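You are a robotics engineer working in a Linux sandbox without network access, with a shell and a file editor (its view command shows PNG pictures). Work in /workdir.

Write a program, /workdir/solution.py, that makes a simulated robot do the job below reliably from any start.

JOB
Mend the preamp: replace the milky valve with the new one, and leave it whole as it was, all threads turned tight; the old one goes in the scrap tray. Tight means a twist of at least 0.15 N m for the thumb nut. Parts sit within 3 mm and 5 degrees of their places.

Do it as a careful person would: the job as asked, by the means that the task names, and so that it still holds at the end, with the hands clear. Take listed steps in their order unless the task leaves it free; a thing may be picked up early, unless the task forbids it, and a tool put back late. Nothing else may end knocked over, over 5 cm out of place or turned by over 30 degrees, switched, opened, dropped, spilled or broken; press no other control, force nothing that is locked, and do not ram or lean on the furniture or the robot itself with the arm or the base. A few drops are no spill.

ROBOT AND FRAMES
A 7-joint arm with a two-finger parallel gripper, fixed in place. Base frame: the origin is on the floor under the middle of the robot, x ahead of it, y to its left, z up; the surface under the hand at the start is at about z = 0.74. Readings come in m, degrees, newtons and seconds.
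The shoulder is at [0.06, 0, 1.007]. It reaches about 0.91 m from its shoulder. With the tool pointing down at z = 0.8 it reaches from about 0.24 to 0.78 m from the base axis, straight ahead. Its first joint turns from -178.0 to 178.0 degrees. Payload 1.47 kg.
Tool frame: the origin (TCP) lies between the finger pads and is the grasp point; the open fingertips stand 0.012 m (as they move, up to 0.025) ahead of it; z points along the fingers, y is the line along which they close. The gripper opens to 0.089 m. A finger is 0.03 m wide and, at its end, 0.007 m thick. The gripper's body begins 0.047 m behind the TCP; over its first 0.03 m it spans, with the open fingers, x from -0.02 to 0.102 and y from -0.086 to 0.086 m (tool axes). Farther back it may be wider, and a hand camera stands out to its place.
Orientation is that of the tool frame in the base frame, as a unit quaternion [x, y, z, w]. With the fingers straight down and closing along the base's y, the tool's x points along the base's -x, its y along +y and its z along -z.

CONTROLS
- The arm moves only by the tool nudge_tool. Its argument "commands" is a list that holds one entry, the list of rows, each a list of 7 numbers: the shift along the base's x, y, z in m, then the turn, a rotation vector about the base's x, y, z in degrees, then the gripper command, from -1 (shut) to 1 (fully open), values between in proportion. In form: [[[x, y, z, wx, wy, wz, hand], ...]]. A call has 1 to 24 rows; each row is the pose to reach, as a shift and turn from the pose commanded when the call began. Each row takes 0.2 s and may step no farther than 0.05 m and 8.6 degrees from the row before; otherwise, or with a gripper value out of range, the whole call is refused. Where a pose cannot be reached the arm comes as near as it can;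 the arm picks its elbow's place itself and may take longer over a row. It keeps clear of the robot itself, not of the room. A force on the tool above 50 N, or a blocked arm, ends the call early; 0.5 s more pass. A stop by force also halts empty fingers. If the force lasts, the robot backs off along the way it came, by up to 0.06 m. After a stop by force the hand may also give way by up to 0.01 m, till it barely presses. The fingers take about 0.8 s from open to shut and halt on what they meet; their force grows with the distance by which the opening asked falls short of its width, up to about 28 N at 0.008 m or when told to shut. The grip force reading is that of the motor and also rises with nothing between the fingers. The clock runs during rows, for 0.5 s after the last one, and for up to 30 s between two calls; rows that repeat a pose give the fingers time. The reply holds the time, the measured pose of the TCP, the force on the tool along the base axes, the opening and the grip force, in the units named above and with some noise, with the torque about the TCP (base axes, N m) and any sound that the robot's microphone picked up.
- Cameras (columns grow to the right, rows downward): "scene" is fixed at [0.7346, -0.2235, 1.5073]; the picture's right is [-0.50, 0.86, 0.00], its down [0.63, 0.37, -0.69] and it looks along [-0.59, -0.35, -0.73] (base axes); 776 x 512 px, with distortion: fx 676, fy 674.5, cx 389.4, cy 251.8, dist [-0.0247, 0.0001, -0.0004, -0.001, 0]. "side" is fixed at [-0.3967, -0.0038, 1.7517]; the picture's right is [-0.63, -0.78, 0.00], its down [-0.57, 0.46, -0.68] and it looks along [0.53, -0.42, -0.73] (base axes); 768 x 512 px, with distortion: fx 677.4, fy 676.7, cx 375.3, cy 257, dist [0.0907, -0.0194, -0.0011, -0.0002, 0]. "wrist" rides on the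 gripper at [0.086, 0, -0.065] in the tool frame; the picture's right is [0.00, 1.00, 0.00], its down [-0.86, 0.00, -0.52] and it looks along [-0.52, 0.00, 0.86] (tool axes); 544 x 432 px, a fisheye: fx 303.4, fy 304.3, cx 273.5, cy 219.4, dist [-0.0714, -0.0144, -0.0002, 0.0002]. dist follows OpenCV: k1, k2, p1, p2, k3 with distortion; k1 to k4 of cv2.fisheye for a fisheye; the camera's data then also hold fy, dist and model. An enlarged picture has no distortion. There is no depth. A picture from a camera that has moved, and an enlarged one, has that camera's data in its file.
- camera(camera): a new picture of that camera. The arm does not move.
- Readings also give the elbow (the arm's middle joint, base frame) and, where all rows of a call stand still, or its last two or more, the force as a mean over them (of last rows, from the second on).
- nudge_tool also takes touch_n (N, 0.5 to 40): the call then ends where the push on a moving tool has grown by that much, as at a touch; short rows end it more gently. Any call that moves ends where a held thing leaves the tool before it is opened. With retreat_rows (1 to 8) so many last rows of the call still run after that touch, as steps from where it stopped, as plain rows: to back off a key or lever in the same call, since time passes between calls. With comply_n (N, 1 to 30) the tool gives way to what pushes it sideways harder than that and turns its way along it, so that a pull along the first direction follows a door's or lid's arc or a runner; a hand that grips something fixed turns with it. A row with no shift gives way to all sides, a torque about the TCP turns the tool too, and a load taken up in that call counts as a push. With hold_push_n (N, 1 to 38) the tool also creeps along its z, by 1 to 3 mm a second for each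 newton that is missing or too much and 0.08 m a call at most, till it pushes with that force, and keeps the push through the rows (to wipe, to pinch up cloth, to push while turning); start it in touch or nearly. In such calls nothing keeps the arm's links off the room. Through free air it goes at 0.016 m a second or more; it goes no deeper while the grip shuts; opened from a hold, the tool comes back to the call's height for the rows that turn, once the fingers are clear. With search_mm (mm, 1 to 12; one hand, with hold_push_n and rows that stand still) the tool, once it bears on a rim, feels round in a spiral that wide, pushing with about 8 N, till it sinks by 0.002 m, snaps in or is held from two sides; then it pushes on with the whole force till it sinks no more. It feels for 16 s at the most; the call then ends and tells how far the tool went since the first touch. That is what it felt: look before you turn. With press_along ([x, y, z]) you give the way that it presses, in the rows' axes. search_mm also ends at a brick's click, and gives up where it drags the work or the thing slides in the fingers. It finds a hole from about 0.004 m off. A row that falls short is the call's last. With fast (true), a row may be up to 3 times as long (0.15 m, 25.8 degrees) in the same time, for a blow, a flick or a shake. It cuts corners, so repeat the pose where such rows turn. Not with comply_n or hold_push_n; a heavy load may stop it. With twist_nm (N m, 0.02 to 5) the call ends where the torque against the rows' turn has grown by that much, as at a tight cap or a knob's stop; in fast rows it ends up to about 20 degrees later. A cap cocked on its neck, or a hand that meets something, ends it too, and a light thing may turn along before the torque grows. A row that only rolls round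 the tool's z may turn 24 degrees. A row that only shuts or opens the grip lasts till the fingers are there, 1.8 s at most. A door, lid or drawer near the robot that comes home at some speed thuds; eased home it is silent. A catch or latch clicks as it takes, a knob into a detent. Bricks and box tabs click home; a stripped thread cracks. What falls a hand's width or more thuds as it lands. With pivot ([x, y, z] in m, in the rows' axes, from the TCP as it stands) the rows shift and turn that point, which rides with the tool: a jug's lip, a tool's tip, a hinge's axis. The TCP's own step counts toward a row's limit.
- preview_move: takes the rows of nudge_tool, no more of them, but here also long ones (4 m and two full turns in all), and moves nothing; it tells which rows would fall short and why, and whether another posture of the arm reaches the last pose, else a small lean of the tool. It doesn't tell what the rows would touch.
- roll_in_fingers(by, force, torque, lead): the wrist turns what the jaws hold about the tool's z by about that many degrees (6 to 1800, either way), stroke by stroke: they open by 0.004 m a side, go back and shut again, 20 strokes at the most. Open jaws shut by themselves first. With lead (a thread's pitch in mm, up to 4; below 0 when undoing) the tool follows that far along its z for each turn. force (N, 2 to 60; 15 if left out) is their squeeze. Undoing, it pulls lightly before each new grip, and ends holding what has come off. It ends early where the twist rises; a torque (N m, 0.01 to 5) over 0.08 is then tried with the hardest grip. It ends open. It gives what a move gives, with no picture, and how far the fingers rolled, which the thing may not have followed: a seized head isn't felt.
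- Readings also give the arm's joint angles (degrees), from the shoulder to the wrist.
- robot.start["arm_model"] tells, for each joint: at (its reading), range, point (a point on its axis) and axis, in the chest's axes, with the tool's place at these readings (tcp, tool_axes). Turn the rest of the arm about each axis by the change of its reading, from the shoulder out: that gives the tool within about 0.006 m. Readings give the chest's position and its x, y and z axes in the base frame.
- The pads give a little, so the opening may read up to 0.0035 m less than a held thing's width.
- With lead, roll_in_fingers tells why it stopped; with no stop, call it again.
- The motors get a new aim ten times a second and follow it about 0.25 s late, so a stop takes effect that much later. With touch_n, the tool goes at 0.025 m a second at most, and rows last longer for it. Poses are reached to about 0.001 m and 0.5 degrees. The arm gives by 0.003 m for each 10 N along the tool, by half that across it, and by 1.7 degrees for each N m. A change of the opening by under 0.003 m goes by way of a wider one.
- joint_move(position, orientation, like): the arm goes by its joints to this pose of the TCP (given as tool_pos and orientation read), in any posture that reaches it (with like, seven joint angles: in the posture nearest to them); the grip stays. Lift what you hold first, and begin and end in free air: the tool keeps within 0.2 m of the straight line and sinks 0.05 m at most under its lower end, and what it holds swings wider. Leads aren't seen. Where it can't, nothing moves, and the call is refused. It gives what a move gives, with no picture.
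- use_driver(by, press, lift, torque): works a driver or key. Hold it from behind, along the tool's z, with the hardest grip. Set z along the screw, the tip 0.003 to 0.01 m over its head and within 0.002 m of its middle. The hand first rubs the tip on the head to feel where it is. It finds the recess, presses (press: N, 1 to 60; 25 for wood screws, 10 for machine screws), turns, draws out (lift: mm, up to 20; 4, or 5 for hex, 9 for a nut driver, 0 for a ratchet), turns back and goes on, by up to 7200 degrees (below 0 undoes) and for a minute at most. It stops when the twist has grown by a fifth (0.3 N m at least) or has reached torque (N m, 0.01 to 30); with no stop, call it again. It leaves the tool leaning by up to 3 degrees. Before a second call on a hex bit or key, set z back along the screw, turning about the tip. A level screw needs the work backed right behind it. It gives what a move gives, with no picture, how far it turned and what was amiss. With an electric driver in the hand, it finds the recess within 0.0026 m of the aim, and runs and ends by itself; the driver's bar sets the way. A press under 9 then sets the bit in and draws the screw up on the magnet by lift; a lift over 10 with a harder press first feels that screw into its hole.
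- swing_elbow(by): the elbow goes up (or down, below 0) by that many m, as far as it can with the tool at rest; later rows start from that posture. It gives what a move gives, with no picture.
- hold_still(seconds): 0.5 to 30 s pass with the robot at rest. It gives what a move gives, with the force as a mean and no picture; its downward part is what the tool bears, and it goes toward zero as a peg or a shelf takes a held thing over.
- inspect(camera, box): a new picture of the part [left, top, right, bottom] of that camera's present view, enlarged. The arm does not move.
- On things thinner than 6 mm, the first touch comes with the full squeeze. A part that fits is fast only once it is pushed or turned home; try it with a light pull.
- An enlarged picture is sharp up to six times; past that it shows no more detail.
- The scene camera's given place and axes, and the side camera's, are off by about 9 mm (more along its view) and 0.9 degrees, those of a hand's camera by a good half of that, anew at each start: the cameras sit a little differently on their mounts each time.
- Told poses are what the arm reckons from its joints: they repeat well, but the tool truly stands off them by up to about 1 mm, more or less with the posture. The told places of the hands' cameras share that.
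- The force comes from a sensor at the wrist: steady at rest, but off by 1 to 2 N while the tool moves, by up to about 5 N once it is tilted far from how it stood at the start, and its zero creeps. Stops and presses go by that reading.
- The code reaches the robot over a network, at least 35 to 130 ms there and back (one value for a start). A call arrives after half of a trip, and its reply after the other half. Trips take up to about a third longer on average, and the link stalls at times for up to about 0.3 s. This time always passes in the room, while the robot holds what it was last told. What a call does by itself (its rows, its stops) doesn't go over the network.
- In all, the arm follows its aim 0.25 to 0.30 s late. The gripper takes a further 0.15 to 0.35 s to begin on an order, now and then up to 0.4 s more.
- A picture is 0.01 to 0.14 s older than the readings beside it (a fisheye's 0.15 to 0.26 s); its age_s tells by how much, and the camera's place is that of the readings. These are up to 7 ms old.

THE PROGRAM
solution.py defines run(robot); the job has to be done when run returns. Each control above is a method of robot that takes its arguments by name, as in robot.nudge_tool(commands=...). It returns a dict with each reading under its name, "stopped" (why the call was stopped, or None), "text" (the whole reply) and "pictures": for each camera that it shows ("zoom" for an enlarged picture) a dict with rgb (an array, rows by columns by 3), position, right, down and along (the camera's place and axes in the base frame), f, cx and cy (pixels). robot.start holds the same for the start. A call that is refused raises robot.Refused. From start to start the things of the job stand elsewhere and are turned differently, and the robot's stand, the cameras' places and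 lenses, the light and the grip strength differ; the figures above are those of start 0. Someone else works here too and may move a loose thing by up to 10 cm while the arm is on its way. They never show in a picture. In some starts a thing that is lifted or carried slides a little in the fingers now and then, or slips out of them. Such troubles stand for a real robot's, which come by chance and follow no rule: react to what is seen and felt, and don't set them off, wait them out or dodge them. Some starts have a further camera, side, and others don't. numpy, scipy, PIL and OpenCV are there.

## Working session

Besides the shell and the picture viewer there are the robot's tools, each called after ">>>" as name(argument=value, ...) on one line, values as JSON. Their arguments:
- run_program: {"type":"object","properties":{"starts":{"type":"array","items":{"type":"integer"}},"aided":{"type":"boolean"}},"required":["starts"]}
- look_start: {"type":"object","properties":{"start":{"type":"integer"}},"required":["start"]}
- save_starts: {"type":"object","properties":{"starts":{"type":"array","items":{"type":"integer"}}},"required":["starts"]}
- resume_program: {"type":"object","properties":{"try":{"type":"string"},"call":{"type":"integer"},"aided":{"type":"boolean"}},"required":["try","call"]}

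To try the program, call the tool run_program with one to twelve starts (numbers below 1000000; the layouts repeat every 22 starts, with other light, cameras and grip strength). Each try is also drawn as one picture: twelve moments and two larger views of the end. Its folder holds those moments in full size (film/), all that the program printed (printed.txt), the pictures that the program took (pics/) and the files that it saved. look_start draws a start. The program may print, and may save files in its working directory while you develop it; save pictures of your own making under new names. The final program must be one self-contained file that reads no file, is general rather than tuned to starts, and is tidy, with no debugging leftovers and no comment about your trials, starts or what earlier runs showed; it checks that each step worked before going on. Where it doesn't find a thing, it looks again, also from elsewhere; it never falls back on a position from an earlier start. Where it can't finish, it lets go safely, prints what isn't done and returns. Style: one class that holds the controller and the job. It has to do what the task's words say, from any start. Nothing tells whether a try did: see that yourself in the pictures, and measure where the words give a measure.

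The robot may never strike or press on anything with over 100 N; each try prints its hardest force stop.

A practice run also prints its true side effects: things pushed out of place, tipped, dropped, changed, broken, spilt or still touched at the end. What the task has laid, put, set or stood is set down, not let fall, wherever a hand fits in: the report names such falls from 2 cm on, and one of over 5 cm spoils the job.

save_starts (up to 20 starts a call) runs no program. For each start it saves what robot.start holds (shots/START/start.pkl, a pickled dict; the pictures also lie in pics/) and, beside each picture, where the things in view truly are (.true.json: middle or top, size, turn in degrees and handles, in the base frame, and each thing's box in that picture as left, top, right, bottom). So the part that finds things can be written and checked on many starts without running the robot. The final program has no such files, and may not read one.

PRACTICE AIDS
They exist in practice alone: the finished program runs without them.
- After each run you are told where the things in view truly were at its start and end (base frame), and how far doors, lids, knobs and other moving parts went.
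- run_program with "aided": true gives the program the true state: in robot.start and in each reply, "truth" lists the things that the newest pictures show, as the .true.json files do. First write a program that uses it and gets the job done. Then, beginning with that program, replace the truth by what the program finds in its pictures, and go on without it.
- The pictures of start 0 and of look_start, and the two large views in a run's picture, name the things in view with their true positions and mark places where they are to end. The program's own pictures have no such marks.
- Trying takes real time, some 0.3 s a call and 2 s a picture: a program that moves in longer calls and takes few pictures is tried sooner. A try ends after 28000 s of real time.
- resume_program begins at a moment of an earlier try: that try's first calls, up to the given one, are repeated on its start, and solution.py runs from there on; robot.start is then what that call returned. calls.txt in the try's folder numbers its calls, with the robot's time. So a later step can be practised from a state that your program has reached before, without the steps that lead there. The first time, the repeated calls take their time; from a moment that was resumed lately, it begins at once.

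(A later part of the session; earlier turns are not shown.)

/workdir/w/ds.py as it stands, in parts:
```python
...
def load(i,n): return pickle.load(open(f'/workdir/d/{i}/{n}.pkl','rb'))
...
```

```bash
cd /workdir; sed -n 410,810p src/b_class.py
```

```text
        self.set_fingers(0)
        require(abs(self.readings['opening'] - width_of(name)) < 0.005, f'the fingers missed the {name}')
        position, rotation = compose(invert(self.pose), pose)
        self.held, self.in_hand = name, (position * [1, 0, 1], rotation)
        self.fitted.discard(name)
        self.loose.pop(name, None)

    def release(self):
        """Notes that the held part is loose where it is; returns its name."""
        name, self.held = self.held, None
        self.loose[name] = compose(self.pose, self.in_hand)
        return name

    def let_go(self):
        """Opens the fingers little by little, so that they flick nothing, and draws them up and away."""
        name = self.release()
        for gap in (-0.0037, -0.0002, 0.0038, 0.016) if 'valve' in name else (0.003, 0.016):
            self.set_fingers(width_of(name) + gap)
        self.move(raised(self.pose, HOVER), 0.02)

    def reach_down(self, grasp):
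        self.move(raised(grasp, 0.04))
        for _ in range(2):
            self.move(grasp, 0.02, touch_n=5)
            if self.pose[0][2] < grasp[0][2] + 0.002:
                return
        raise RuntimeError('the fingers met something on their way down')

    def pick_up(self, name, grasp=None):
        """Takes a loose part, after a last look at it."""
        pose = self.loose[name]
        require(pose, f'the {name} was not found')
        grasp = grasp or self.choose_grasp(name, pose)
        self.opening = width_of(name) + 0.02
        self.travel(raised(grasp, HOVER))
        found = self.locate(name, [self.look()])
        self.reach_down(compose(found, compose(invert(pose), grasp)))
        self.grip(name, found)
        self.move(raised(self.pose, 0.02), 0.01)

    def lower(self, target, force):
        """Lowers the held part toward a pose till it bears; returns how far above the pose that is."""
        for _ in range(3):
            self.move(self.tool_for(raised(target, -0.005)), 0.0015, touch_n=force)
            gap = self.gap_to(target)
            if gap < 0.002 or self.push > force / 2:
                break
        return gap

    def gap_to(self, target):
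        return compose(self.pose, self.in_hand)[0][2] - target[0][2]

    def set_down(self, target):
        """Sets the held part down gently and lets go of it."""
        self.travel(self.tool_for(raised(target, 0.035)))
        self.check_hand()
        self.move(self.tool_for(raised(target, 0.02)))
        self.move(self.tool_for(raised(target, 0.006)), 0.005, touch_n=4)
        require(self.lower(target, 3) < 0.005, f'the {self.held} met something on its way down')
        name = self.held
        self.let_go()
        self.loose[name] = np.array([*self.loose[name][0][:2], target[0][2]]), target[1]

    def park(self):
        """Puts the held part on a free place of the bench: upright, if the hand can do that."""
        rotation = compose(self.pose, self.in_hand)[1]
        if lean(upright(rotation) @ self.in_hand[1].T @ FINGERS_DOWN) < 65:
            rotation = upright(rotation)
        self.set_down(self.free_place(rotation))

    def over_seat(self, name, grasp):
        """Goes down round a fitted part with open fingers, after a look that the preamp has not moved."""
        self.opening = width_of(name) + 0.016
        self.travel(raised(grasp, HOVER))
        self.confirm_preamp(self.look())
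        self.reach_down(grasp)

    def nut_grasp(self, name, roll):
        position = self.seat(name)[0] + NUT_GRIP * UP
        return position, tool_down(180 + bearing(position - SHOULDER) - roll)

    def take_out(self, name, grasp, steps, limit):
        """Grips a fitted part and draws it up out of its seat."""
        self.over_seat(name, grasp)
        self.grip(name, self.seat(name))
        if not self.draw_up(steps, limit):
            self.let_go()
            self.note_fitted(name)
            raise RuntimeError(f'the {name} is caught')

    def wind_back(self, name, roll, height):
        """Opens the fingers round a nut, turns the wrist back for the next stroke and grips again."""
        self.set_fingers(width_of(name) + 0.01)
        self.twist(self.roll - roll, np.array([*self.seat(name)[0][:2], height]) - self.pose[0])
        self.set_fingers(0)
        require(abs(self.readings['opening'] - width_of(name)) < 0.004, f'the fingers missed the {name}')

    def seat_held(self, target, force, miss):
        """Brings the held part down on its seat; where it stops by more than miss too high, feels for the way in."""
        gap = self.lower(target, force)
        if gap > miss:
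            self.nudge([(0 * UP, 0 * UP)] * 2, hold_push_n=force, search_mm=4)
            gap = self.gap_to(target)
        return gap

    # The job

    def take_off_nut(self, name):
        self.over_seat(name, self.nut_grasp(name, 140))
        lead = THREAD_PITCH * STROKE / 360
        for stroke in range(12):
            self.wind_back(name, STROKE / 2, self.seat(name)[0][2] + NUT_GRIP + min(stroke, 6) * lead)
            self.twist(STROKE, lead * UP)
            if stroke >= 4 and self.draw_up((0.003, 0.003, 0.004), 3.5):
                self.grip(name, (self.pose[0] - NUT_GRIP * UP, np.eye(3)))
                self.park()
                return
        raise RuntimeError(f'the {name} does not come off')

    def take_off_guard(self):
        self.take_out('guard', self.choose_grasp('guard', self.seat('guard')), (0.004, 0.005, 0.006), 7)
        self.move(raised(self.pose, 0.05), 0.015)
        self.park()

    def find_milky_valve(self):
        """Tells the valves apart by their domes, and keeps the milky one's seat for the new one."""
        names, views = ('good valve', 'old valve'), []
        for heading in (50, 130):
            self.face(moved(self.preamp, [0, 0, CHASSIS_TOP + 0.07]), bearing(self.preamp[1][:, 0]) + heading)
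            views.append(self.look())
        self.confirm_preamp(views[-1])
        dome = template('old valve')[0][-1][1]
        good, old = (np.nanmean(seen(views, 'light', moved(self.seat(name), dome))) for name in names)
        require(abs(good - old) > 0.5, 'neither valve looks milky')
        if good > old:
            self.seats.update(zip(names, (self.seats['old valve'], self.seats['good valve'])))
        self.seats['new valve'] = self.seats['old valve']

    def pull_valve(self, name, grasp):
        self.take_out(name, grasp, (0.004,) * 4, 16)

    def in_tray(self):
        """Whether the old valve rests inside the tray's rim."""
        if not (self.loose.get('old valve') and self.loose['tray']):
            return False
        ends = moved(compose(invert(self.loose['tray']), self.loose['old valve']), [0.01 * UP, 0.07 * UP])
        return (np.abs(ends[:, :2]) < TRAY_HALF).all()

    def see_tray(self):
        require(self.loose['tray'], 'the tray was not found')
        self.face(self.loose['tray'][0], heading_of(self.pose[1]), 0.18)
        return self.locate('tray', [self.look()])

    def scrap_old_valve(self):
        name = 'old valve'
        if not self.in_tray():
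            tray = self.see_tray()
            if name in self.fitted:
                self.pull_valve(name, self.choose_grasp(name, self.seat(name)))
            else:
                self.examine(name)
                self.pick_up(name)
            rotation = compose(self.pose, self.in_hand)[1]
            shape = part_points(name, 0.012)
            target = self.choose_place([tray[0] + 0.004 * UP], upright(rotation) if lean(rotation) < 45 else rotation,
                                       lambda poses: np.minimum(self.room(poses, shape), 0.012) / 0.004)
            self.travel(self.tool_for(raised(target, 0.06)))
            found = self.locate('tray', [self.look()])
            self.set_down((target[0] + found[0] - tray[0], target[1]))
        self.see_tray()
        self.locate(name, [self.look()])
        require(self.in_tray(), 'the old valve is not in the tray')
        self.done.add(name)

    def examine(self, name):
        """Goes round a loose valve till its pose is sure; tells whether its stripe was seen."""
        require(self.loose[name], f'the {name} was not found')
        views, start = [], np.clip(self.roll, -135, 135)
        rolls = sorted((-135, -45, 45, 135), key=lambda roll: abs(roll - start))
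        for roll in rolls:
            middle = moved(self.loose[name], 0.04 * UP)
            self.face(middle, 180 + bearing(middle - SHOULDER) - roll)
            views.append(self.look(middle, 0.07))
            if len(views) > 1:
                pose = self.locate(name, views)
                if name == 'old valve' or lean(pose[1]) > 45:
                    return False
                pose = with_stripe(views, pose)
                if pose:
                    self.loose[name] = pose
                    return True
        return False

    def suits_socket(self, grasp, pose):
        """How well a grasp of the new valve clears its neighbours in the socket and shows its stripe, 0 to 1."""
        tool = compose(self.seat('new valve'), compose(invert(pose), grasp))
        heading = wrap(heading_of(tool[1]) - bearing(self.preamp[1][:, 0]))
        distance, _, roll = arm_posture(*tool)
        fits = lean(tool[1] @ FINGERS_DOWN) < 5 and abs(roll) < ROLL_LIMIT and distance < WRIST_REACH
        return fits * ramp(abs(abs(heading - 90) - 51), 11, 3)

    def fetch_new_valve(self):
        """Takes the new valve so that it can go straight into its socket, standing it elsewhere first if need be."""
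        name = 'new valve'
        for _ in range(4):
            striped = self.examine(name)
            pose = self.loose[name]
            if lean(pose[1]) > 45:
                grasp = self.choose_grasp(name, pose, lambda grasp, pitch: -abs(pitch - 50) / 40)
            else:
                grasp = self.choose_grasp(name, pose, lambda grasp, pitch: (
                    striped * 1.5 * np.sqrt(self.suits_socket(grasp, pose)) - abs(pitch) / 60))
            self.pick_up(name, grasp)
            if striped and self.suits_socket(grasp, pose) > 0:
                return
            self.park()
        raise RuntimeError('the new valve cannot be gripped for its socket')

    def insert_new_valve(self):
        name = 'new valve'
        target = self.seat(name)
        self.travel(self.tool_for(raised(target, 0.06)))
        view = self.look()
        self.confirm_preamp(view)
        socket = raised(target, SOCKET_TOP - CHASSIS_TOP)
        found, quality = fit_part([self.look(socket[0], 0.03)], 'socket', socket, socket,
                                  (0.001, 0.001, 0, 0, 0, 0), (0.003, 0.0015, 0.001, 0.0006))
        if quality > 0.5:
            target = target[0] + found[0] - socket[0], target[1]
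        view = self.check_hand()
        striped = with_stripe([view], compose(self.pose, self.in_hand))
        if striped:
            self.in_hand = compose(invert(self.pose), striped)
        self.move(self.tool_for(raised(target, 0.04)))
        self.move(self.tool_for(raised(target, 0.018)), 0.01, touch_n=5)
        gap = self.seat_held(target, 10, 0.006)
        if gap < 0.006 and self.readings.get('heard') != 'snap':
            gap = self.lower(target, 15)
        require(gap < 0.004, 'the new valve does not go into its socket')
        self.let_go()
        self.note_fitted(name)

    def note_fitted(self, name):
        del self.loose[name]
        self.fitted.add(name)

    def new_valve_sits_right(self):
        """Looks from the front whether the stripe is over the socket's mark."""
        seat = self.seat('new valve')
        base = moved(seat, 0.022 * UP)
        self.face(base, bearing(self.preamp[1][:, 0]) + 90)
        found = with_stripe([self.look(base, 0.035)], seat)
        return bool(found) and abs(wrap(bearing(found[1][:, 0]) - bearing(seat[1][:, 0]))) < 3.5

    def fit_new_valve(self):
        name = 'new valve'
        for _ in range(3):
            if name not in self.fitted:
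                self.fetch_new_valve()
                self.insert_new_valve()
            if self.new_valve_sits_right():
                self.done.add(name)
                return
            seat = self.seat(name)
            self.pull_valve(name, self.choose_grasp(name, seat, lambda grasp, pitch: 3 * self.suits_socket(grasp, seat)))
            self.insert_new_valve()
        raise RuntimeError('the stripe of the new valve is not over the mark')

    def refit_guard(self):
        name = 'guard'
        target = self.seat(name)
        if name not in self.fitted:
            self.face(moved(self.preamp, CHASSIS_TOP * UP), heading_of(self.pose[1]), 0.2)
            self.confirm_preamp(self.look())
            self.pick_up(name)
            self.travel(self.tool_for(raised(target, 0.08)))
            self.check_hand()
            self.move(self.tool_for(raised(target, 0.07)))
            self.move(self.tool_for(raised(target, 0.014)), 0.01, touch_n=5)
            require(self.lower(target, 5) < 0.009, 'the guard does not go over the studs')
            self.let_go()
            self.note_fitted(name)
        else:
            self.travel(raised(self.choose_grasp(name, target), HOVER))
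        found, quality = fit_part([self.look()], name, target, target, (0.002, 0.002, 0.004, 2, 2, 1),
                                  (0.006, 0.003, 0.002, 0.001))
        corners = part_points(name, 1.0)
        if quality < 0.4 or np.linalg.norm(moved(found, corners) - moved(target, corners), axis=1).max() > 0.004:
            self.fitted.remove(name)
            self.loose[name] = found
            raise RuntimeError('the guard is not home')
        self.done.add(name)

    def torque(self):
        """The twist against the hand about the vertical, as a mean of some readings."""
        values = []
        for _ in range(3):
            self.shift(0)
            values.append(self.readings['moment'][2])
        return np.mean(values)

    def start_nut(self, name):
        """Takes a nut and puts it on the end of its stud."""
        self.face(self.seat(name)[0], heading_of(self.pose[1]), 0.1)
        self.confirm_preamp(self.look())
        self.pick_up(name)
        position = self.seat(name)[0] + 0.006 * UP
        tool = self.nut_grasp(name, -100)[1]
        self.travel(self.tool_for((position + 0.025 * UP, tool @ self.in_hand[1])))
        self.check_hand()
        target = position, tool @ self.in_hand[1]
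        self.move(self.tool_for(raised(target, 0.009)))
        require(self.seat_held(target, 5, 0.003) < 0.003, f'the {name} does not go on its stud')
        self.note_fitted(self.release())

    def refit_nut(self, name):
        if name in self.fitted:
            self.over_seat(name, raised(self.nut_grasp(name, -140), 0.003))
        else:
            self.start_nut(name)
        height = self.pose[0][2]
        for _ in range(14):
            self.wind_back(name, -STROKE / 2, height)
            stopped = self.twist(-STROKE, -THREAD_PITCH * STROKE / 360 * UP, twist_nm=0.1)
            height = max(min(height, self.pose[0][2]), self.seat(name)[0][2] + NUT_GRIP)
            if stopped and self.tighten(name, height):
                break
        else:
            raise RuntimeError(f'the {name} does not get tight')
        self.set_fingers(width_of(name) + 0.014)
        self.move(raised(self.pose, HOVER), 0.02)
        self.done.add(name)

    def tighten(self, name, height):
        """Turns a nut on in small steps while the twist grows; tells whether it got tight."""
        self.wind_back(name, min(self.roll, 60) - 10, height)
        zero, twists = self.torque(), [0.0]
        for _ in range(12):
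            self.twist(-5)
            twists.append(self.torque() - zero)
            if twists[-1] >= WELL_TIGHT or len(twists) > 5 and twists[-1] < twists[-4] + 0.02:
                break
        return np.mean(twists[-2:]) >= TIGHT + 0.02

    def stand_clear(self):
        """Sets down what is in the hand and goes up out of the way."""
        if self.held:
            if self.draw_up((0.004, 0.005, 0.006), 10):
                self.move(raised(self.pose, HOVER), 0.015)
                self.park()
            else:
                self.let_go()
        if self.opening == 0:
            self.set_fingers(self.readings['opening'] + 0.012)
        self.rise()

    def recover(self):
        """Gets back to an empty hand and a fresh map."""
        self.stand_clear()
        self.set_fingers(FULL_OPENING)
        if not self.chart:
            self.find_preamp()
        self.survey()

    def steps_left(self):
        """What remains of the job, in order: its words, its method and that method's arguments."""
        mended = 'new valve' in self.done
        steps = [(not self.chart, 'find the preamp', self.recover),
                 *[(name in self.fitted and not mended, f'take off the {name}', self.take_off_nut, name) for name in NUTS],
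                 ('guard' in self.fitted and not mended, 'take off the guard', self.take_off_guard),
                 ('new valve' not in self.seats, 'find the milky valve', self.find_milky_valve),
                 ('old valve' not in self.done, 'put the milky valve in the scrap tray', self.scrap_old_valve),
                 (not mended, 'fit the new valve', self.fit_new_valve),
                 ('guard' not in self.done, 'refit the guard', self.refit_guard),
                 *[(name not in self.done, f'refit and tighten the {name}', self.refit_nut, name) for name in NUTS]]
        return [step[1:] for step in steps if step[0]]

    def attempt(self, step, *arguments):
        """Runs a step and tells whether it worked."""
        try:
            step(*arguments)
        except (RuntimeError, self.robot.Refused) as setback:
            print(f'Setback: {setback}.')
            return False
        return True

    def run(self):
        setbacks, worked = 0, True
        while self.steps_left() and setbacks < MOST_SETBACKS:
            worked = self.attempt(*self.steps_left()[0][1:]) if worked else self.attempt(self.recover)
            setbacks += not worked
        if not self.attempt(self.stand_clear):
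            self.attempt(self.stand_clear)
        left = [step[0] for step in self.steps_left()]
        print(f'Not done: {"; ".join(left)}.' if left else 'The preamp is mended.')


def run(robot):
    Mender(robot).run()
```

```bash
cd /workdir; cat src/z_dev.py; cat mk.sh w/res.py w/ed.py; grep -v twist runs/014_start0/log.txt | cut -c1-200 | head -120
```

```text
# ---------------------------------------------------------------- development only
import pickle, time, traceback, functools
np.set_printoptions(suppress=True, linewidth=250, precision=4)
LOG = open('log.txt', 'w', buffering=1)
TRUE_NAME = {'old valve': 'milky valve', 'good valve': 'valve', 'guard': 'valve guard', 'tray': 'scrap tray', 'left nut': 'thumb nut', 'right nut': 'thumb nut'}
CENTRE = {'guard': -0.0245, 'left nut': -0.008, 'right nut': -0.008, 'tray': 0.014}
DEV = None
def log(*a): print(f"{DEV.readings.get('clock', 0):6.1f}", '  ' * DEV.depth, *a, file=LOG)
def mm(v): return '(' + ','.join(f'{x * 1e3:.1f}' for x in v) + ')'

class Spy:
    def __init__(s, robot): s.r = robot; s.start = robot.start; s.Refused = robot.Refused; s.truth = robot.start.get('truth', []); s.n = 0
    def __getattr__(s, name):
        def call(**kw):
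            o = getattr(s.r, name)(**kw); s.n += 1
            if 'truth' in o: s.truth = o['truth']
            extra = [l for l in o['text'].split('\n') if l and not l.startswith(('clock', 'tool_pos', 'orient', 'ft_f', 'mean f', 'moment', 'opening', 'grip_f', 'joint', 'elbow', 'chest'))]
            if name not in ('camera', 'inspect') and (extra or o['stopped']): log('!', s.n, {k: v for k, v in kw.items() if k.endswith(('_n', '_nm', '_mm'))}, 'z', o['tool_pos'][2], 'F', o['ft_force'], ' | '.join(extra)[:260])
            return o
        return call

class Dev(Mender):
    depth = 0; shots = 0
    def err(s, name, pose):
        if pose is None: return 'None'
        c = moved(pose, CENTRE.get(name, 0.0425) * UP); loc = moved(invert(s.preamp), c)
        ts = [t for t in s.robot.truth if t['name'] == TRUE_NAME.get(name, name) and 'centre' in t]
        o = f'at {mm(loc)} lean {lean(pose[1]):.1f}'
        if ts:
            t = min(ts, key=lambda t: np.linalg.norm(c - t['centre']))
            o += f" err {mm(c - t['centre'])} tilt {t['tilt']} yaw {wrap(bearing(pose[1][:, 0]) + 90 * ('valve' in name) - t['yaw']):.0f}"
        return o
    def look(s, *a, **k):
        v = Mender.look(s, *a, **k); s.shots += 1; v['n'] = s.shots
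        if SAVE: pickle.dump(({k: x for k, x in v.items() if k in ('rgb', 'position', 'axes', 'f', 'fy', 'cx', 'cy', 'dist', 'model', 'bench')} | {'hidden': np.isnan(v['wood'])}, {k: x for k, x in s.readings.items() if k != 'pictures'}, s.robot.truth, s.preamp), open(f'v{s.shots:03d}.pkl', 'wb'))
        return v
    def make_chart(s, views):
        Mender.make_chart(s, views)
        for n, p in s.loose.items(): log('chart', n, s.err(n, p))
        log('preamp', s.err('guard', s.seat('guard')), 'mount', mm(s.mount[0]))
        im = cv2.applyColorMap(np.clip((s.chart[1] - BENCH) / 0.29 * 255, 0, 255).astype(np.uint8), cv2.COLORMAP_TURBO); im[(s.chart[1] == BENCH) & ~s.chart[2]] = 128
        cv2.imwrite(f'map{s.shots:03d}.png', im[::-1])
    def fit_preamp(s, views, *a, **k):
        p, q = Mender.fit_preamp(s, views, *a, **k); log(f"fit_preamp v{views[-1]['n']} q{q:.2f} stray {s.strays(p) * 1e3:.1f}"); return p, q
    def locate(s, name, *a, **k):
        p = Mender.locate(s, name, *a, **k); log('located', name, s.err(name, p)); return p
    def check_hand(s):
        before = s.in_hand; v = Mender.check_hand(s)
        log('in hand', s.held, 'change', mm(s.in_hand[0] - before[0]), s.err(s.held, compose(s.pose, s.in_hand))); return v
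    def lower(s, target, force):
        g = Mender.lower(s, target, force); log(f'lower gap {g * 1e3:.1f} push {s.push:.1f}'); return g
    def choose_grasp(s, name, pose, *a):
        g = Mender.choose_grasp(s, name, pose, *a)
        log(f'grasp {name} h {wrap(heading_of(g[1]) - bearing(s.preamp[1][:, 0])):.0f} lean {lean(g[1] @ FINGERS_DOWN):.0f} room {s.room_for_hand([g], name)[0] * 1e3:.0f} arm', np.round(arm_posture(*g), 2)); return g
    def choose_place(s, *a):
        p = Mender.choose_place(s, *a); g = s.tool_for(p)
        log(f'place {s.held} {mm(moved(invert(s.preamp), p[0]))} h {wrap(heading_of(g[1]) - bearing(s.preamp[1][:, 0])):.0f} room {s.room_for_hand([g], s.held)[0] * 1e3:.0f} arm', np.round(arm_posture(*g), 2)); return p
    def twist(s, angle, *a, **k):
        r = Mender.twist(s, angle, *a, **k)
        if a: log(f"twist {angle:.0f} z {s.pose[0][2]:.4f} F {s.readings['ft_force']} push {s.push} M {s.readings['moment'][2]} j {s.readings['joint angles'][2]} {s.roll}")
        return r
    def draw_up(s, steps, limit):
        z = s.pose[0][2]; r = Mender.draw_up(s, steps, limit); log('draw_up', r, f'{(s.pose[0][2] - z) * 1e3:.1f}', s.pushes[-len(steps) - (not r):]); return r
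    pushes = []
    def nudge(s, rows, **k):
        r = Mender.nudge(s, rows, **k); s.pushes.append(s.push); return r
    def torque(s):
        t = Mender.torque(s); log(f'torque {t:.3f} grip', s.readings['grip_force']); return t
    def attempt(s, step, *a, **k):
        @functools.wraps(step)
        def go(*a):
            log('==', step.__name__, *a, 'call', s.robot.n)
            pickle.dump({k: v for k, v in s.__dict__.items() if k not in ('robot', 'fields')}, open(f'state{s.robot.n}.pkl', 'wb'))
            try: step(*a)
            except Exception as e: log('SETBACK', repr(e), [f.name for f in traceback.extract_tb(e.__traceback__)][1:], 'call', s.robot.n, 'view', s.shots); raise
        return Mender.attempt(s, go, *a, **k) if s.readings['clock'] < LIMIT or step == s.stand_clear else False
_fit_part, _with_stripe = fit_part, with_stripe
def fit_part(views, name, pose, *a):
    p, q = _fit_part(views, name, pose, *a); log(f"fit {name} v{views[-1]['n']} q{q:.2f} moved {mm(p[0] - pose[0])}")
    if SAVE: pickle.dump((name, [v['n'] for v in views], pose, a, p, q), open(f"f{views[-1]['n']:03d}_{name.replace(' ', '')}.pkl", 'wb'))
    return p, q
def with_stripe(views, pose):
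    p = _with_stripe(views, pose); log(f"stripe v{views[-1]['n']}", p and f'turn {wrap(bearing(p[1][:, 0]) - bearing(pose[1][:, 0])):.0f} ' + DEV.err('new valve', p)); return p

SAVE, LIMIT = True, 800
MOST_SETBACKS = 3
def run(robot):
    global DEV
    t = time.time()
    if STATE:
        import base64, zlib
        DEV = Dev.__new__(Dev); DEV.__dict__.update(pickle.loads(zlib.decompress(base64.b64decode(STATE[1])))); DEV.robot = Spy(robot); DEV.fields = {}; DEV.robot.n = STATE[0]
    else: DEV = Dev(Spy(robot))
    try: DEV.run()
    except Exception as e: log(traceback.format_exc()); print('CRASH', repr(e), traceback.extract_tb(e.__traceback__)[-1].name)
    print('clock', DEV.readings['clock'], 'real', round(time.time() - t), 'looks', DEV.shots)
STATE = None
#!/bin/bash
cd /workdir; cat src/a_head.py src/a2_map.py src/b_class.py > solution.py
for f in "$@"; do cat src/$f.py >> solution.py; done
python -m py_compile solution.py && (python -m pyflakes solution.py 2>/dev/null | head; wc -l solution.py)
import sys,base64,zlib
n=int(sys.argv[2]); b=base64.b64encode(zlib.compress(open(f'/workdir/runs/{sys.argv[1]}/state{n}.pkl','rb').read())).decode()
open('/workdir/solution.py','a').write(f'\nSTATE = ({n}, "{b}")\n')
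import re
class F:
    def __init__(s,p): s.p='/workdir/src/'+p; s.s=open(s.p).read()
    def rep(s,a,b,n=1):
        assert s.s.count(a)>=1, ('missing',a); assert n==0 or s.s.count(a)==n, ('count',s.s.count(a),a); s.s=s.s.replace(a,b)
    def fn(s,name,text):
        """replace def name (method or function)"""
        m=re.search(r'^( *)def '+name+r'\(',s.s,re.M); assert m,name
        ind=len(m.group(1)); rest=s.s[m.end():]
        e=re.search(r'\n\n+(?= {0,%d}\S)'%ind,rest)
        end=m.end()+(e.start() if e else len(rest.rstrip('\n')))
        if text.strip(): s.s=s.s[:m.start()]+text.strip('\n')+s.s[end:]
        else: s.s=s.s[:m.start()]+s.s[end:].lstrip('\n')
    def save(s): open(s.p,'w').write(s.s)
   0.0  == recover call 0
  32.7  fit_preamp v9 q0.30 stray 2.5
  32.7  fit_preamp v9 q0.78 stray 1.3
  45.9  fit_preamp v13 q0.78 stray 0.3
  45.9  chart tray at (-192.0,32.0,754.0) lean 0.0 err (1.8,-1.1,-0.0) tilt 0 yaw -3
  45.9  chart new valve at (120.0,-160.0,782.5) lean 0.0 err (-2.2,-1.2,0.5) tilt 0 yaw 162
  45.9  preamp at (0.0,0.0,859.5) lean 0.0 err (-0.2,-0.2,0.5) tilt 0 yaw 0 mount (-3.2,-0.4,6.6)
  45.9  == take_off_nut left nut call 32
  57.0  fit_preamp v14 q0.92 stray 0.8
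 107.5  draw_up False 0.0 [0.25, 0.0, -6.13, 0.3]
 119.2  draw_up False 0.0 [0.43, 0.2, -6.39, 0.5]
 132.6  draw_up True 9.5 [-0.27, -0.26, -0.27]
 133.4  place left nut (-80.0,-120.0,756.0) h 65 room 41 arm [   0.36   41.72 -125.69]
 138.3  fit left nut v15 q0.97 moved (-0.1,-0.0,0.2)
 138.3  in hand left nut change (-0.1,-0.1,-0.2) at (-80.2,-120.2,783.0) lean 0.3 err (-0.0,0.1,-0.0) tilt 0 yaw 71
 140.7  ! 81 {'touch_n': 3} z 0.7677 F [-0.4, 0.1, 0.7] stopped in row 7: the force on the tool changed by as much as was asked; the commanded pose now lies on the row's line, as far along as the tool
 142.6  lower gap 0.4 push 0.7
 146.7  == take_off_nut right nut call 84
 157.8  fit_preamp v16 q0.88 stray 1.1
 208.0  draw_up False 0.0 [0.24, 0.6, -5.66, 0.2]
 219.4  draw_up False 0.0 [0.27, 0.4, -5.66, 0.0]
 233.0  draw_up True 10.6 [-0.42, -0.37, -0.37]
 233.8  place right nut (-60.0,-200.0,756.0) h 67 room 40 arm [   0.29   36.78 -124.07]
 239.1  fit right nut v17 q1.00 moved (0.2,0.5,0.2)
 239.1  in hand right nut change (0.6,0.0,-0.2) at (-60.6,-200.5,784.0) lean 0.4 err (-0.6,0.3,-0.0) tilt 0 yaw 68
 241.5  ! 133 {'touch_n': 3} z 0.7675 F [0.1, -0.4, 0.1] stopped in row 5: the force on the tool changed by as much as was asked; the commanded pose now lies on the row's line, as far along as the too
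 243.2  lower gap 0.3 push 0.1
 247.0  == take_off_guard call 136
 247.0  grasp guard h 0 lean 0 room 21 arm [  0.47  66.35 -75.09]
 251.6  fit_preamp v18 q0.98 stray 0.4
 261.0  draw_up True 15.1 [-1.02, -0.96, -1.07]
 262.6  place guard (-240.0,-140.0,789.0) h 15 room 48 arm [  0.45  52.85 -59.1 ]
 268.1  fit guard v19 q0.72 moved (0.3,0.3,0.5)
 268.1  in hand guard change (0.4,-0.2,-0.5) at (-239.6,-141.4,800.1) lean 0.5 err (0.4,0.3,0.1) tilt 0 yaw 0
 270.7  ! 153 {'touch_n': 3} z 0.7932 F [0.0, -0.1, 0.0] stopped in row 6: the force on the tool changed by as much as was asked; the commanded pose now lies on the row's line, as far along as the too
 272.4  lower gap 1.2 push 0.0
 276.2  == find_milky_valve call 156
 289.3  fit_preamp v21 q0.89 stray 0.6
 289.3  == scrap_old_valve call 162
 292.3  fit tray v22 q0.54 moved (-4.5,2.9,0.6)
 292.3  located tray at (-187.5,29.1,754.6) lean 0.0 err (-2.7,1.7,0.6) tilt 0 yaw 0
 292.3  grasp old valve h 178 lean 20 room 22 arm [  0.48  72.11 120.23]
 295.9  fit_preamp v23 q1.00 stray 0.4
 302.6  ! 173 {} z 0.8626 F [0.0, 0.2, -0.4] heard: pop
 306.7  draw_up True 15.5 [-5.98, -0.47, -0.43, -0.36]
 306.7  place old valve (-187.5,29.1,744.6) h 178 room 28 arm [  0.6   88.48 131.25]
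 311.9  fit tray v24 q1.00 moved (0.9,-2.6,-0.3)
 311.9  located tray at (-188.3,31.7,754.3) lean 0.0 err (-1.9,-0.8,0.3) tilt 0 yaw 1
 314.1  fit held valve v25 q1.00 moved (-1.8,0.7,0.1)
 314.1  in hand old valve change (1.8,0.6,0.5) at (-187.3,31.3,822.1) lean 1.4 err (-0.9,0.6,4.1) tilt 1 yaw 2
 316.6  ! 185 {'touch_n': 3} z 0.8179 F [0.1, 0.2, 0.5] stopped in row 3: the force on the tool changed by as much as was asked; the commanded pose now lies on the row's line, as far along as the tool
 317.8  ! 186 {'touch_n': 3} z 0.8179 F [0.2, 0.3, 0.7] stopped in row 3: the force on the tool changed by as much as was asked; the commanded pose now lies on the row's line, as far along as the tool
 319.1  ! 187 {'touch_n': 3} z 0.8179 F [0.6, 0.2, 0.4] stopped in row 3: the force on the tool changed by as much as was asked; the commanded pose now lies on the row's line, as far along as the tool
 320.5  lower gap 4.5 push 0.4
 330.0  fit tray v26 q0.67 moved (-0.9,0.0,-0.4)
 330.0  located tray at (-187.4,31.7,753.9) lean 0.0 err (-2.8,0.2,-0.1) tilt 0 yaw 0
 330.0  fit old valve v27 q0.97 moved (0.5,-0.1,0.1)
 330.0  located old valve at (-189.1,32.4,786.9) lean 0.0 err (-1.1,-0.5,0.9) tilt 0 yaw 2
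 330.0  == fit_new_valve call 196
 338.5  fit new valve v29 q0.91 moved (1.3,2.0,0.9)
 338.5  located new valve at (118.7,-162.0,783.4) lean 0.0 err (-0.9,0.9,1.4) tilt 0 yaw 162
 338.5  stripe v29 None
 342.4  fit new valve v30 q0.91 moved (-0.3,-0.4,0.3)
 342.4  located new valve at (119.0,-161.7,783.7) lean 0.0 err (-1.2,0.5,1.7) tilt 0 yaw 162
 342.4  stripe v30 None
 345.8  fit new valve v31 q0.88 moved (0.4,-0.1,-0.0)
 345.8  located new valve at (118.6,-161.6,783.7) lean 0.0 err (-0.8,0.4,1.7) tilt 0 yaw 162
 345.8  stripe v31 turn -165 at (118.6,-161.6,783.7) lean 0.0 err (-0.8,0.4,1.7) tilt 0 yaw -3
 345.8  grasp new valve h 67 lean 0 room 75 arm [   0.27   45.45 -154.32]
 349.2  fit new valve v32 q0.94 moved (0.4,0.3,0.3)
 349.2  located new valve at (118.2,-161.9,784.0) lean 0.0 err (-0.5,0.8,2.0) tilt 0 yaw -3
 367.6  fit_preamp v33 q1.00 stray 0.8
 367.6  fit socket v34 q1.00 moved (-0.1,0.6,0.0)
 367.6  fit held valve v35 q0.86 moved (0.1,0.2,-0.5)
 367.6  in hand new valve change (0.0,0.3,0.5) at (26.3,-0.1,888.0) lean 0.1 err (-0.5,-0.1,1.0) tilt 0 yaw -14
 367.6  stripe v35 turn 12 at (26.3,-0.1,888.0) lean 0.1 err (-0.5,-0.1,1.0) tilt 0 yaw -2
 370.7  ! 223 {'touch_n': 10} z 0.8586 F [0.4, 0.2, 0.4] heard: snap | stopped in row 14: the force on the tool changed by as much as was asked; the commanded pose now lies on the row's line, as far a
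 374.1  ! 224 {'touch_n': 10} z 0.8586 F [0.2, 0.0, 0.4] stopped in row 5: the force on the tool changed by as much as was asked; the commanded pose now lies on the row's line, as far along as the too
 375.7  ! 225 {'touch_n': 10} z 0.8586 F [-0.4, -0.6, 0.5] stopped in row 5: the force on the tool changed by as much as was asked; the commanded pose now lies on the row's line, as far along as the t
 377.3  lower gap 3.4 push 0.5
 379.3  lower gap 3.3 push 14.0
 386.7  SETBACK RuntimeError('the arm fell short') ['fit_new_valve', 'insert_new_valve', 'let_go', 'move', 'follow', 'require'] call 231 view 35
 386.7  == recover call 231
 421.7  fit_preamp v44 q0.87 stray 1.2
 421.7  chart tray at (-192.0,32.0,754.0) lean 0.0
 421.7  chart left nut at (-80.0,-120.0,748.0) lean 0.0 err (-0.2,0.9,-0.0) tilt 0 yaw -79
 421.7  chart right nut at (-60.0,-200.0,748.0) lean 0.0 err (0.8,-1.1,-0.0) tilt 0 yaw -97
 421.7  chart guard at (-240.0,-140.0,764.5) lean 0.0 err (-0.2,0.9,0.5) tilt 0 yaw -5
 421.7  chart old valve at (-48.1,-362.5,754.5) lean 91.5 err (-142.2,394.4,-31.5) tilt 0 yaw -108
 421.7  preamp at (0.0,0.0,859.5) lean 0.0 err (-240.2,-139.2,95.5) tilt 0 yaw -15 mount (-3.2,-0.4,6.6)
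 421.7  == fit_new_valve call 254
 433.7  stripe v45 turn 0 at (26.0,0.0,828.5) lean 0.0 err (-0.2,-0.2,0.5) tilt 0 yaw -2
 433.7  == refit_guard call 258
 436.1  fit_preamp v46 q0.90 stray 0.6
 436.1  grasp guard h 10 lean 0 room 50 arm [  0.45  52.87 -54.34]
 441.1  fit guard v47 q0.98 moved (0.5,-0.4,-0.2)
 441.1  located guard at (-240.5,-139.6,764.3) lean 0.0 err (0.2,0.4,0.3) tilt 0 yaw -0
 452.1  fit guard v48 q0.84 moved (-0.4,0.1,0.6)
 452.1  in hand guard change (-0.4,-0.1,-0.6) at (0.5,0.2,940.4) lean 0.3 err (-0.7,-0.4,0.4) tilt 0 yaw -0
 456.2  ! 274 {'touch_n': 5} z 0.8877 F [0.3, 0.5, 0.7] stopped in row 14: the force on the tool changed by as much as was asked; the commanded pose now lies on the row's line, as far along as the too
 459.5  lower gap 0.2 push 0.7
 463.4  fit guard v49 q0.94 moved (0.4,-0.5,0.4)
 463.4  == refit_nut left nut call 278
 466.4  fit_preamp v50 q0.92 stray 0.4
 466.4  grasp left nut h 56 lean 0 room 33 arm [   0.37   42.28 -116.92]
 471.3  fit left nut v51 q1.00 moved (-9.2,2.8,0.0)
 471.3  located left nut at (-70.8,-122.8,748.0) lean 0.0 err (57.6,-21.4,-2.0) tilt 23 yaw -72
 476.4  SETBACK RuntimeError('the fingers missed the left nut') ['refit_nut', 'start_nut', 'pick_up', 'grip', 'require'] call 287 view 51
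 476.4  == recover call 287
 508.8  fit_preamp v60 q0.73 stray 0.9
 508.8  chart tray at (-192.0,32.0,754.0) lean 0.0
 508.8  chart left nut at (8.0,-152.0,748.0) lean 0.0 err (-1.2,-0.2,-0.0) tilt 0 yaw -72
 508.8  chart right nut at (-60.0,-200.0,748.0) lean 0.0 err (0.8,-1.1,-0.0) tilt 0 yaw -97
 508.8  chart old valve at (172.5,-367.3,754.5) lean 91.5 err (-362.8,399.1,-31.5) tilt 0 yaw -128
 508.8  preamp at (0.0,0.0,859.5) lean 0.0 err (-0.2,0.8,0.5) tilt 0 yaw 0 mount (-3.2,-0.4,6.6)
 508.8  == refit_nut left nut call 310
 515.6  fit_preamp v61 q0.96 stray 0.8
 515.6  grasp left nut h -176 lean 0 room 44 arm [  0.3   37.85 105.7 ]
 519.9  fit left nut v62 q0.22 moved (-8.0,4.7,-0.0)
 519.9  SETBACK RuntimeError('the left nut is not where it was thought to be') ['refit_nut', 'start_nut', 'pick_up', 'locate', 'locate', 'require'] call 316 view 62
```

```bash
cd /workdir; cat w/pm.py; python - <<'E'
import pickle
for n in (46,47,48,49,50,51,52,55,60,61,62):
    v,r,t,p=pickle.load(open(f'runs/014_start0/v{n:03d}.pkl','rb'))
    print(n,r['clock'],r['tool_pos'],[(x['centre'],x['tilt']) for x in t if x['name']=='thumb nut'])
E
python w/pm.py /tmp/a.png 2 600 runs/014_start0/v050.pkl runs/014_start0/v051.pkl runs/014_start0/v061.pkl runs/014_start0/v062.pkl; sed -n 276,320p runs/014_start0/calls.txt | cut -c1-200
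```

```text
import sys,pickle,numpy as np
from PIL import Image, ImageDraw
def mont(out, ims, names, cols=3, w=None):
    ims=[Image.fromarray(i) for i in ims]
    if w: ims=[i.resize((w,int(i.height*w/i.width)),Image.LANCZOS) for i in ims]
    W=max(i.width for i in ims);H=max(i.height for i in ims)
    m=Image.new('RGB',(W*min(cols,len(ims)),H*((len(ims)+cols-1)//cols)))
    for k,i in enumerate(ims):
        m.paste(i,((k%cols)*W,(k//cols)*H)); ImageDraw.Draw(m).text(((k%cols)*W+3,(k//cols)*H+3),names[k],fill=(255,255,0))
    m.save(out); print(m.size)
if __name__=='__main__':
    fs=sys.argv[4:]
    mont(sys.argv[1],[pickle.load(open(f,'rb'))[0]['rgb'] for f in fs],['/'.join(f.split('/')[-2:]) for f in fs],int(sys.argv[2]),int(sys.argv[3]) or None)
46 436.1 [0.2166, -0.4364, 0.9863] [([0.275, -0.387, 0.748], 0), ([0.254, -0.305, 0.748], 0)]
47 441.1 [0.4345, -0.3662, 0.8527] [([0.275, -0.387, 0.748], 0), ([0.254, -0.305, 0.748], 0)]
48 452.1 [0.195, -0.5065, 0.9684] [([0.275, -0.387, 0.748], 0), ([0.254, -0.305, 0.748], 0)]
49 463.4 [0.1954, -0.5065, 0.9478] [([0.275, -0.387, 0.748], 0), ([0.254, -0.305, 0.748], 0)]
50 466.4 [0.2756, -0.5061, 0.9995] [([0.275, -0.387, 0.748], 0), ([0.254, -0.305, 0.748], 0)]
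51 471.3 [0.274, -0.3862, 0.8278] [([0.208, -0.362, 0.75], 23), ([0.254, -0.305, 0.748], 0)]
52 487.4 [0.428, -0.4199, 1.0998] [([0.188, -0.354, 0.748], 0), ([0.254, -0.305, 0.748], 0)]
55 495.7 [-0.1133, -0.5293, 1.0999] [([0.188, -0.354, 0.748], 0), ([0.254, -0.305, 0.748], 0)]
60 508.8 [-0.1583, -0.4097, 1.1006] [([0.188, -0.354, 0.748], 0), ([0.254, -0.305, 0.748], 0)]
61 515.6 [0.2495, -0.5058, 0.9999] [([0.188, -0.354, 0.748], 0), ([0.254, -0.305, 0.748], 0)]
62 519.9 [0.1867, -0.354, 0.8279] [([0.188, -0.354, 0.748], 0), ([0.254, -0.305, 0.748], 0)]
(1200, 952)
276 462.0 s nudge_tool
277 463.4 s nudge_tool
278 463.4 s camera
279 465.0 s nudge_tool
280 466.4 s nudge_tool
281 466.5 s camera
282 469.6 s nudge_tool
283 471.3 s nudge_tool
284 471.4 s camera
285 472.4 s nudge_tool
286 474.8 s nudge_tool
287 476.4 s nudge_tool
288 478.1 s nudge_tool
289 480.8 s nudge_tool
290 482.0 s joint_move
291 483.8 s nudge_tool
292 486.2 s nudge_tool
293 487.4 s nudge_tool
294 487.4 s camera
295 490.2 s nudge_tool
296 490.2 s camera
297 492.2 s nudge_tool
298 492.3 s camera
299 495.7 s nudge_tool
300 495.8 s camera
301 498.1 s nudge_tool
302 498.2 s camera
303 500.5 s nudge_tool
304 500.5 s camera
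305 503.9 s nudge_tool
306 504.0 s camera
307 506.4 s nudge_tool
308 506.5 s camera
309 508.8 s nudge_tool
310 508.9 s camera
311 514.2 s nudge_tool
312 515.6 s nudge_tool
313 515.7 s camera
314 518.1 s nudge_tool
315 519.9 s nudge_tool
316 520.0 s camera
317 522.6 s nudge_tool
318 524.1 s joint_move
```

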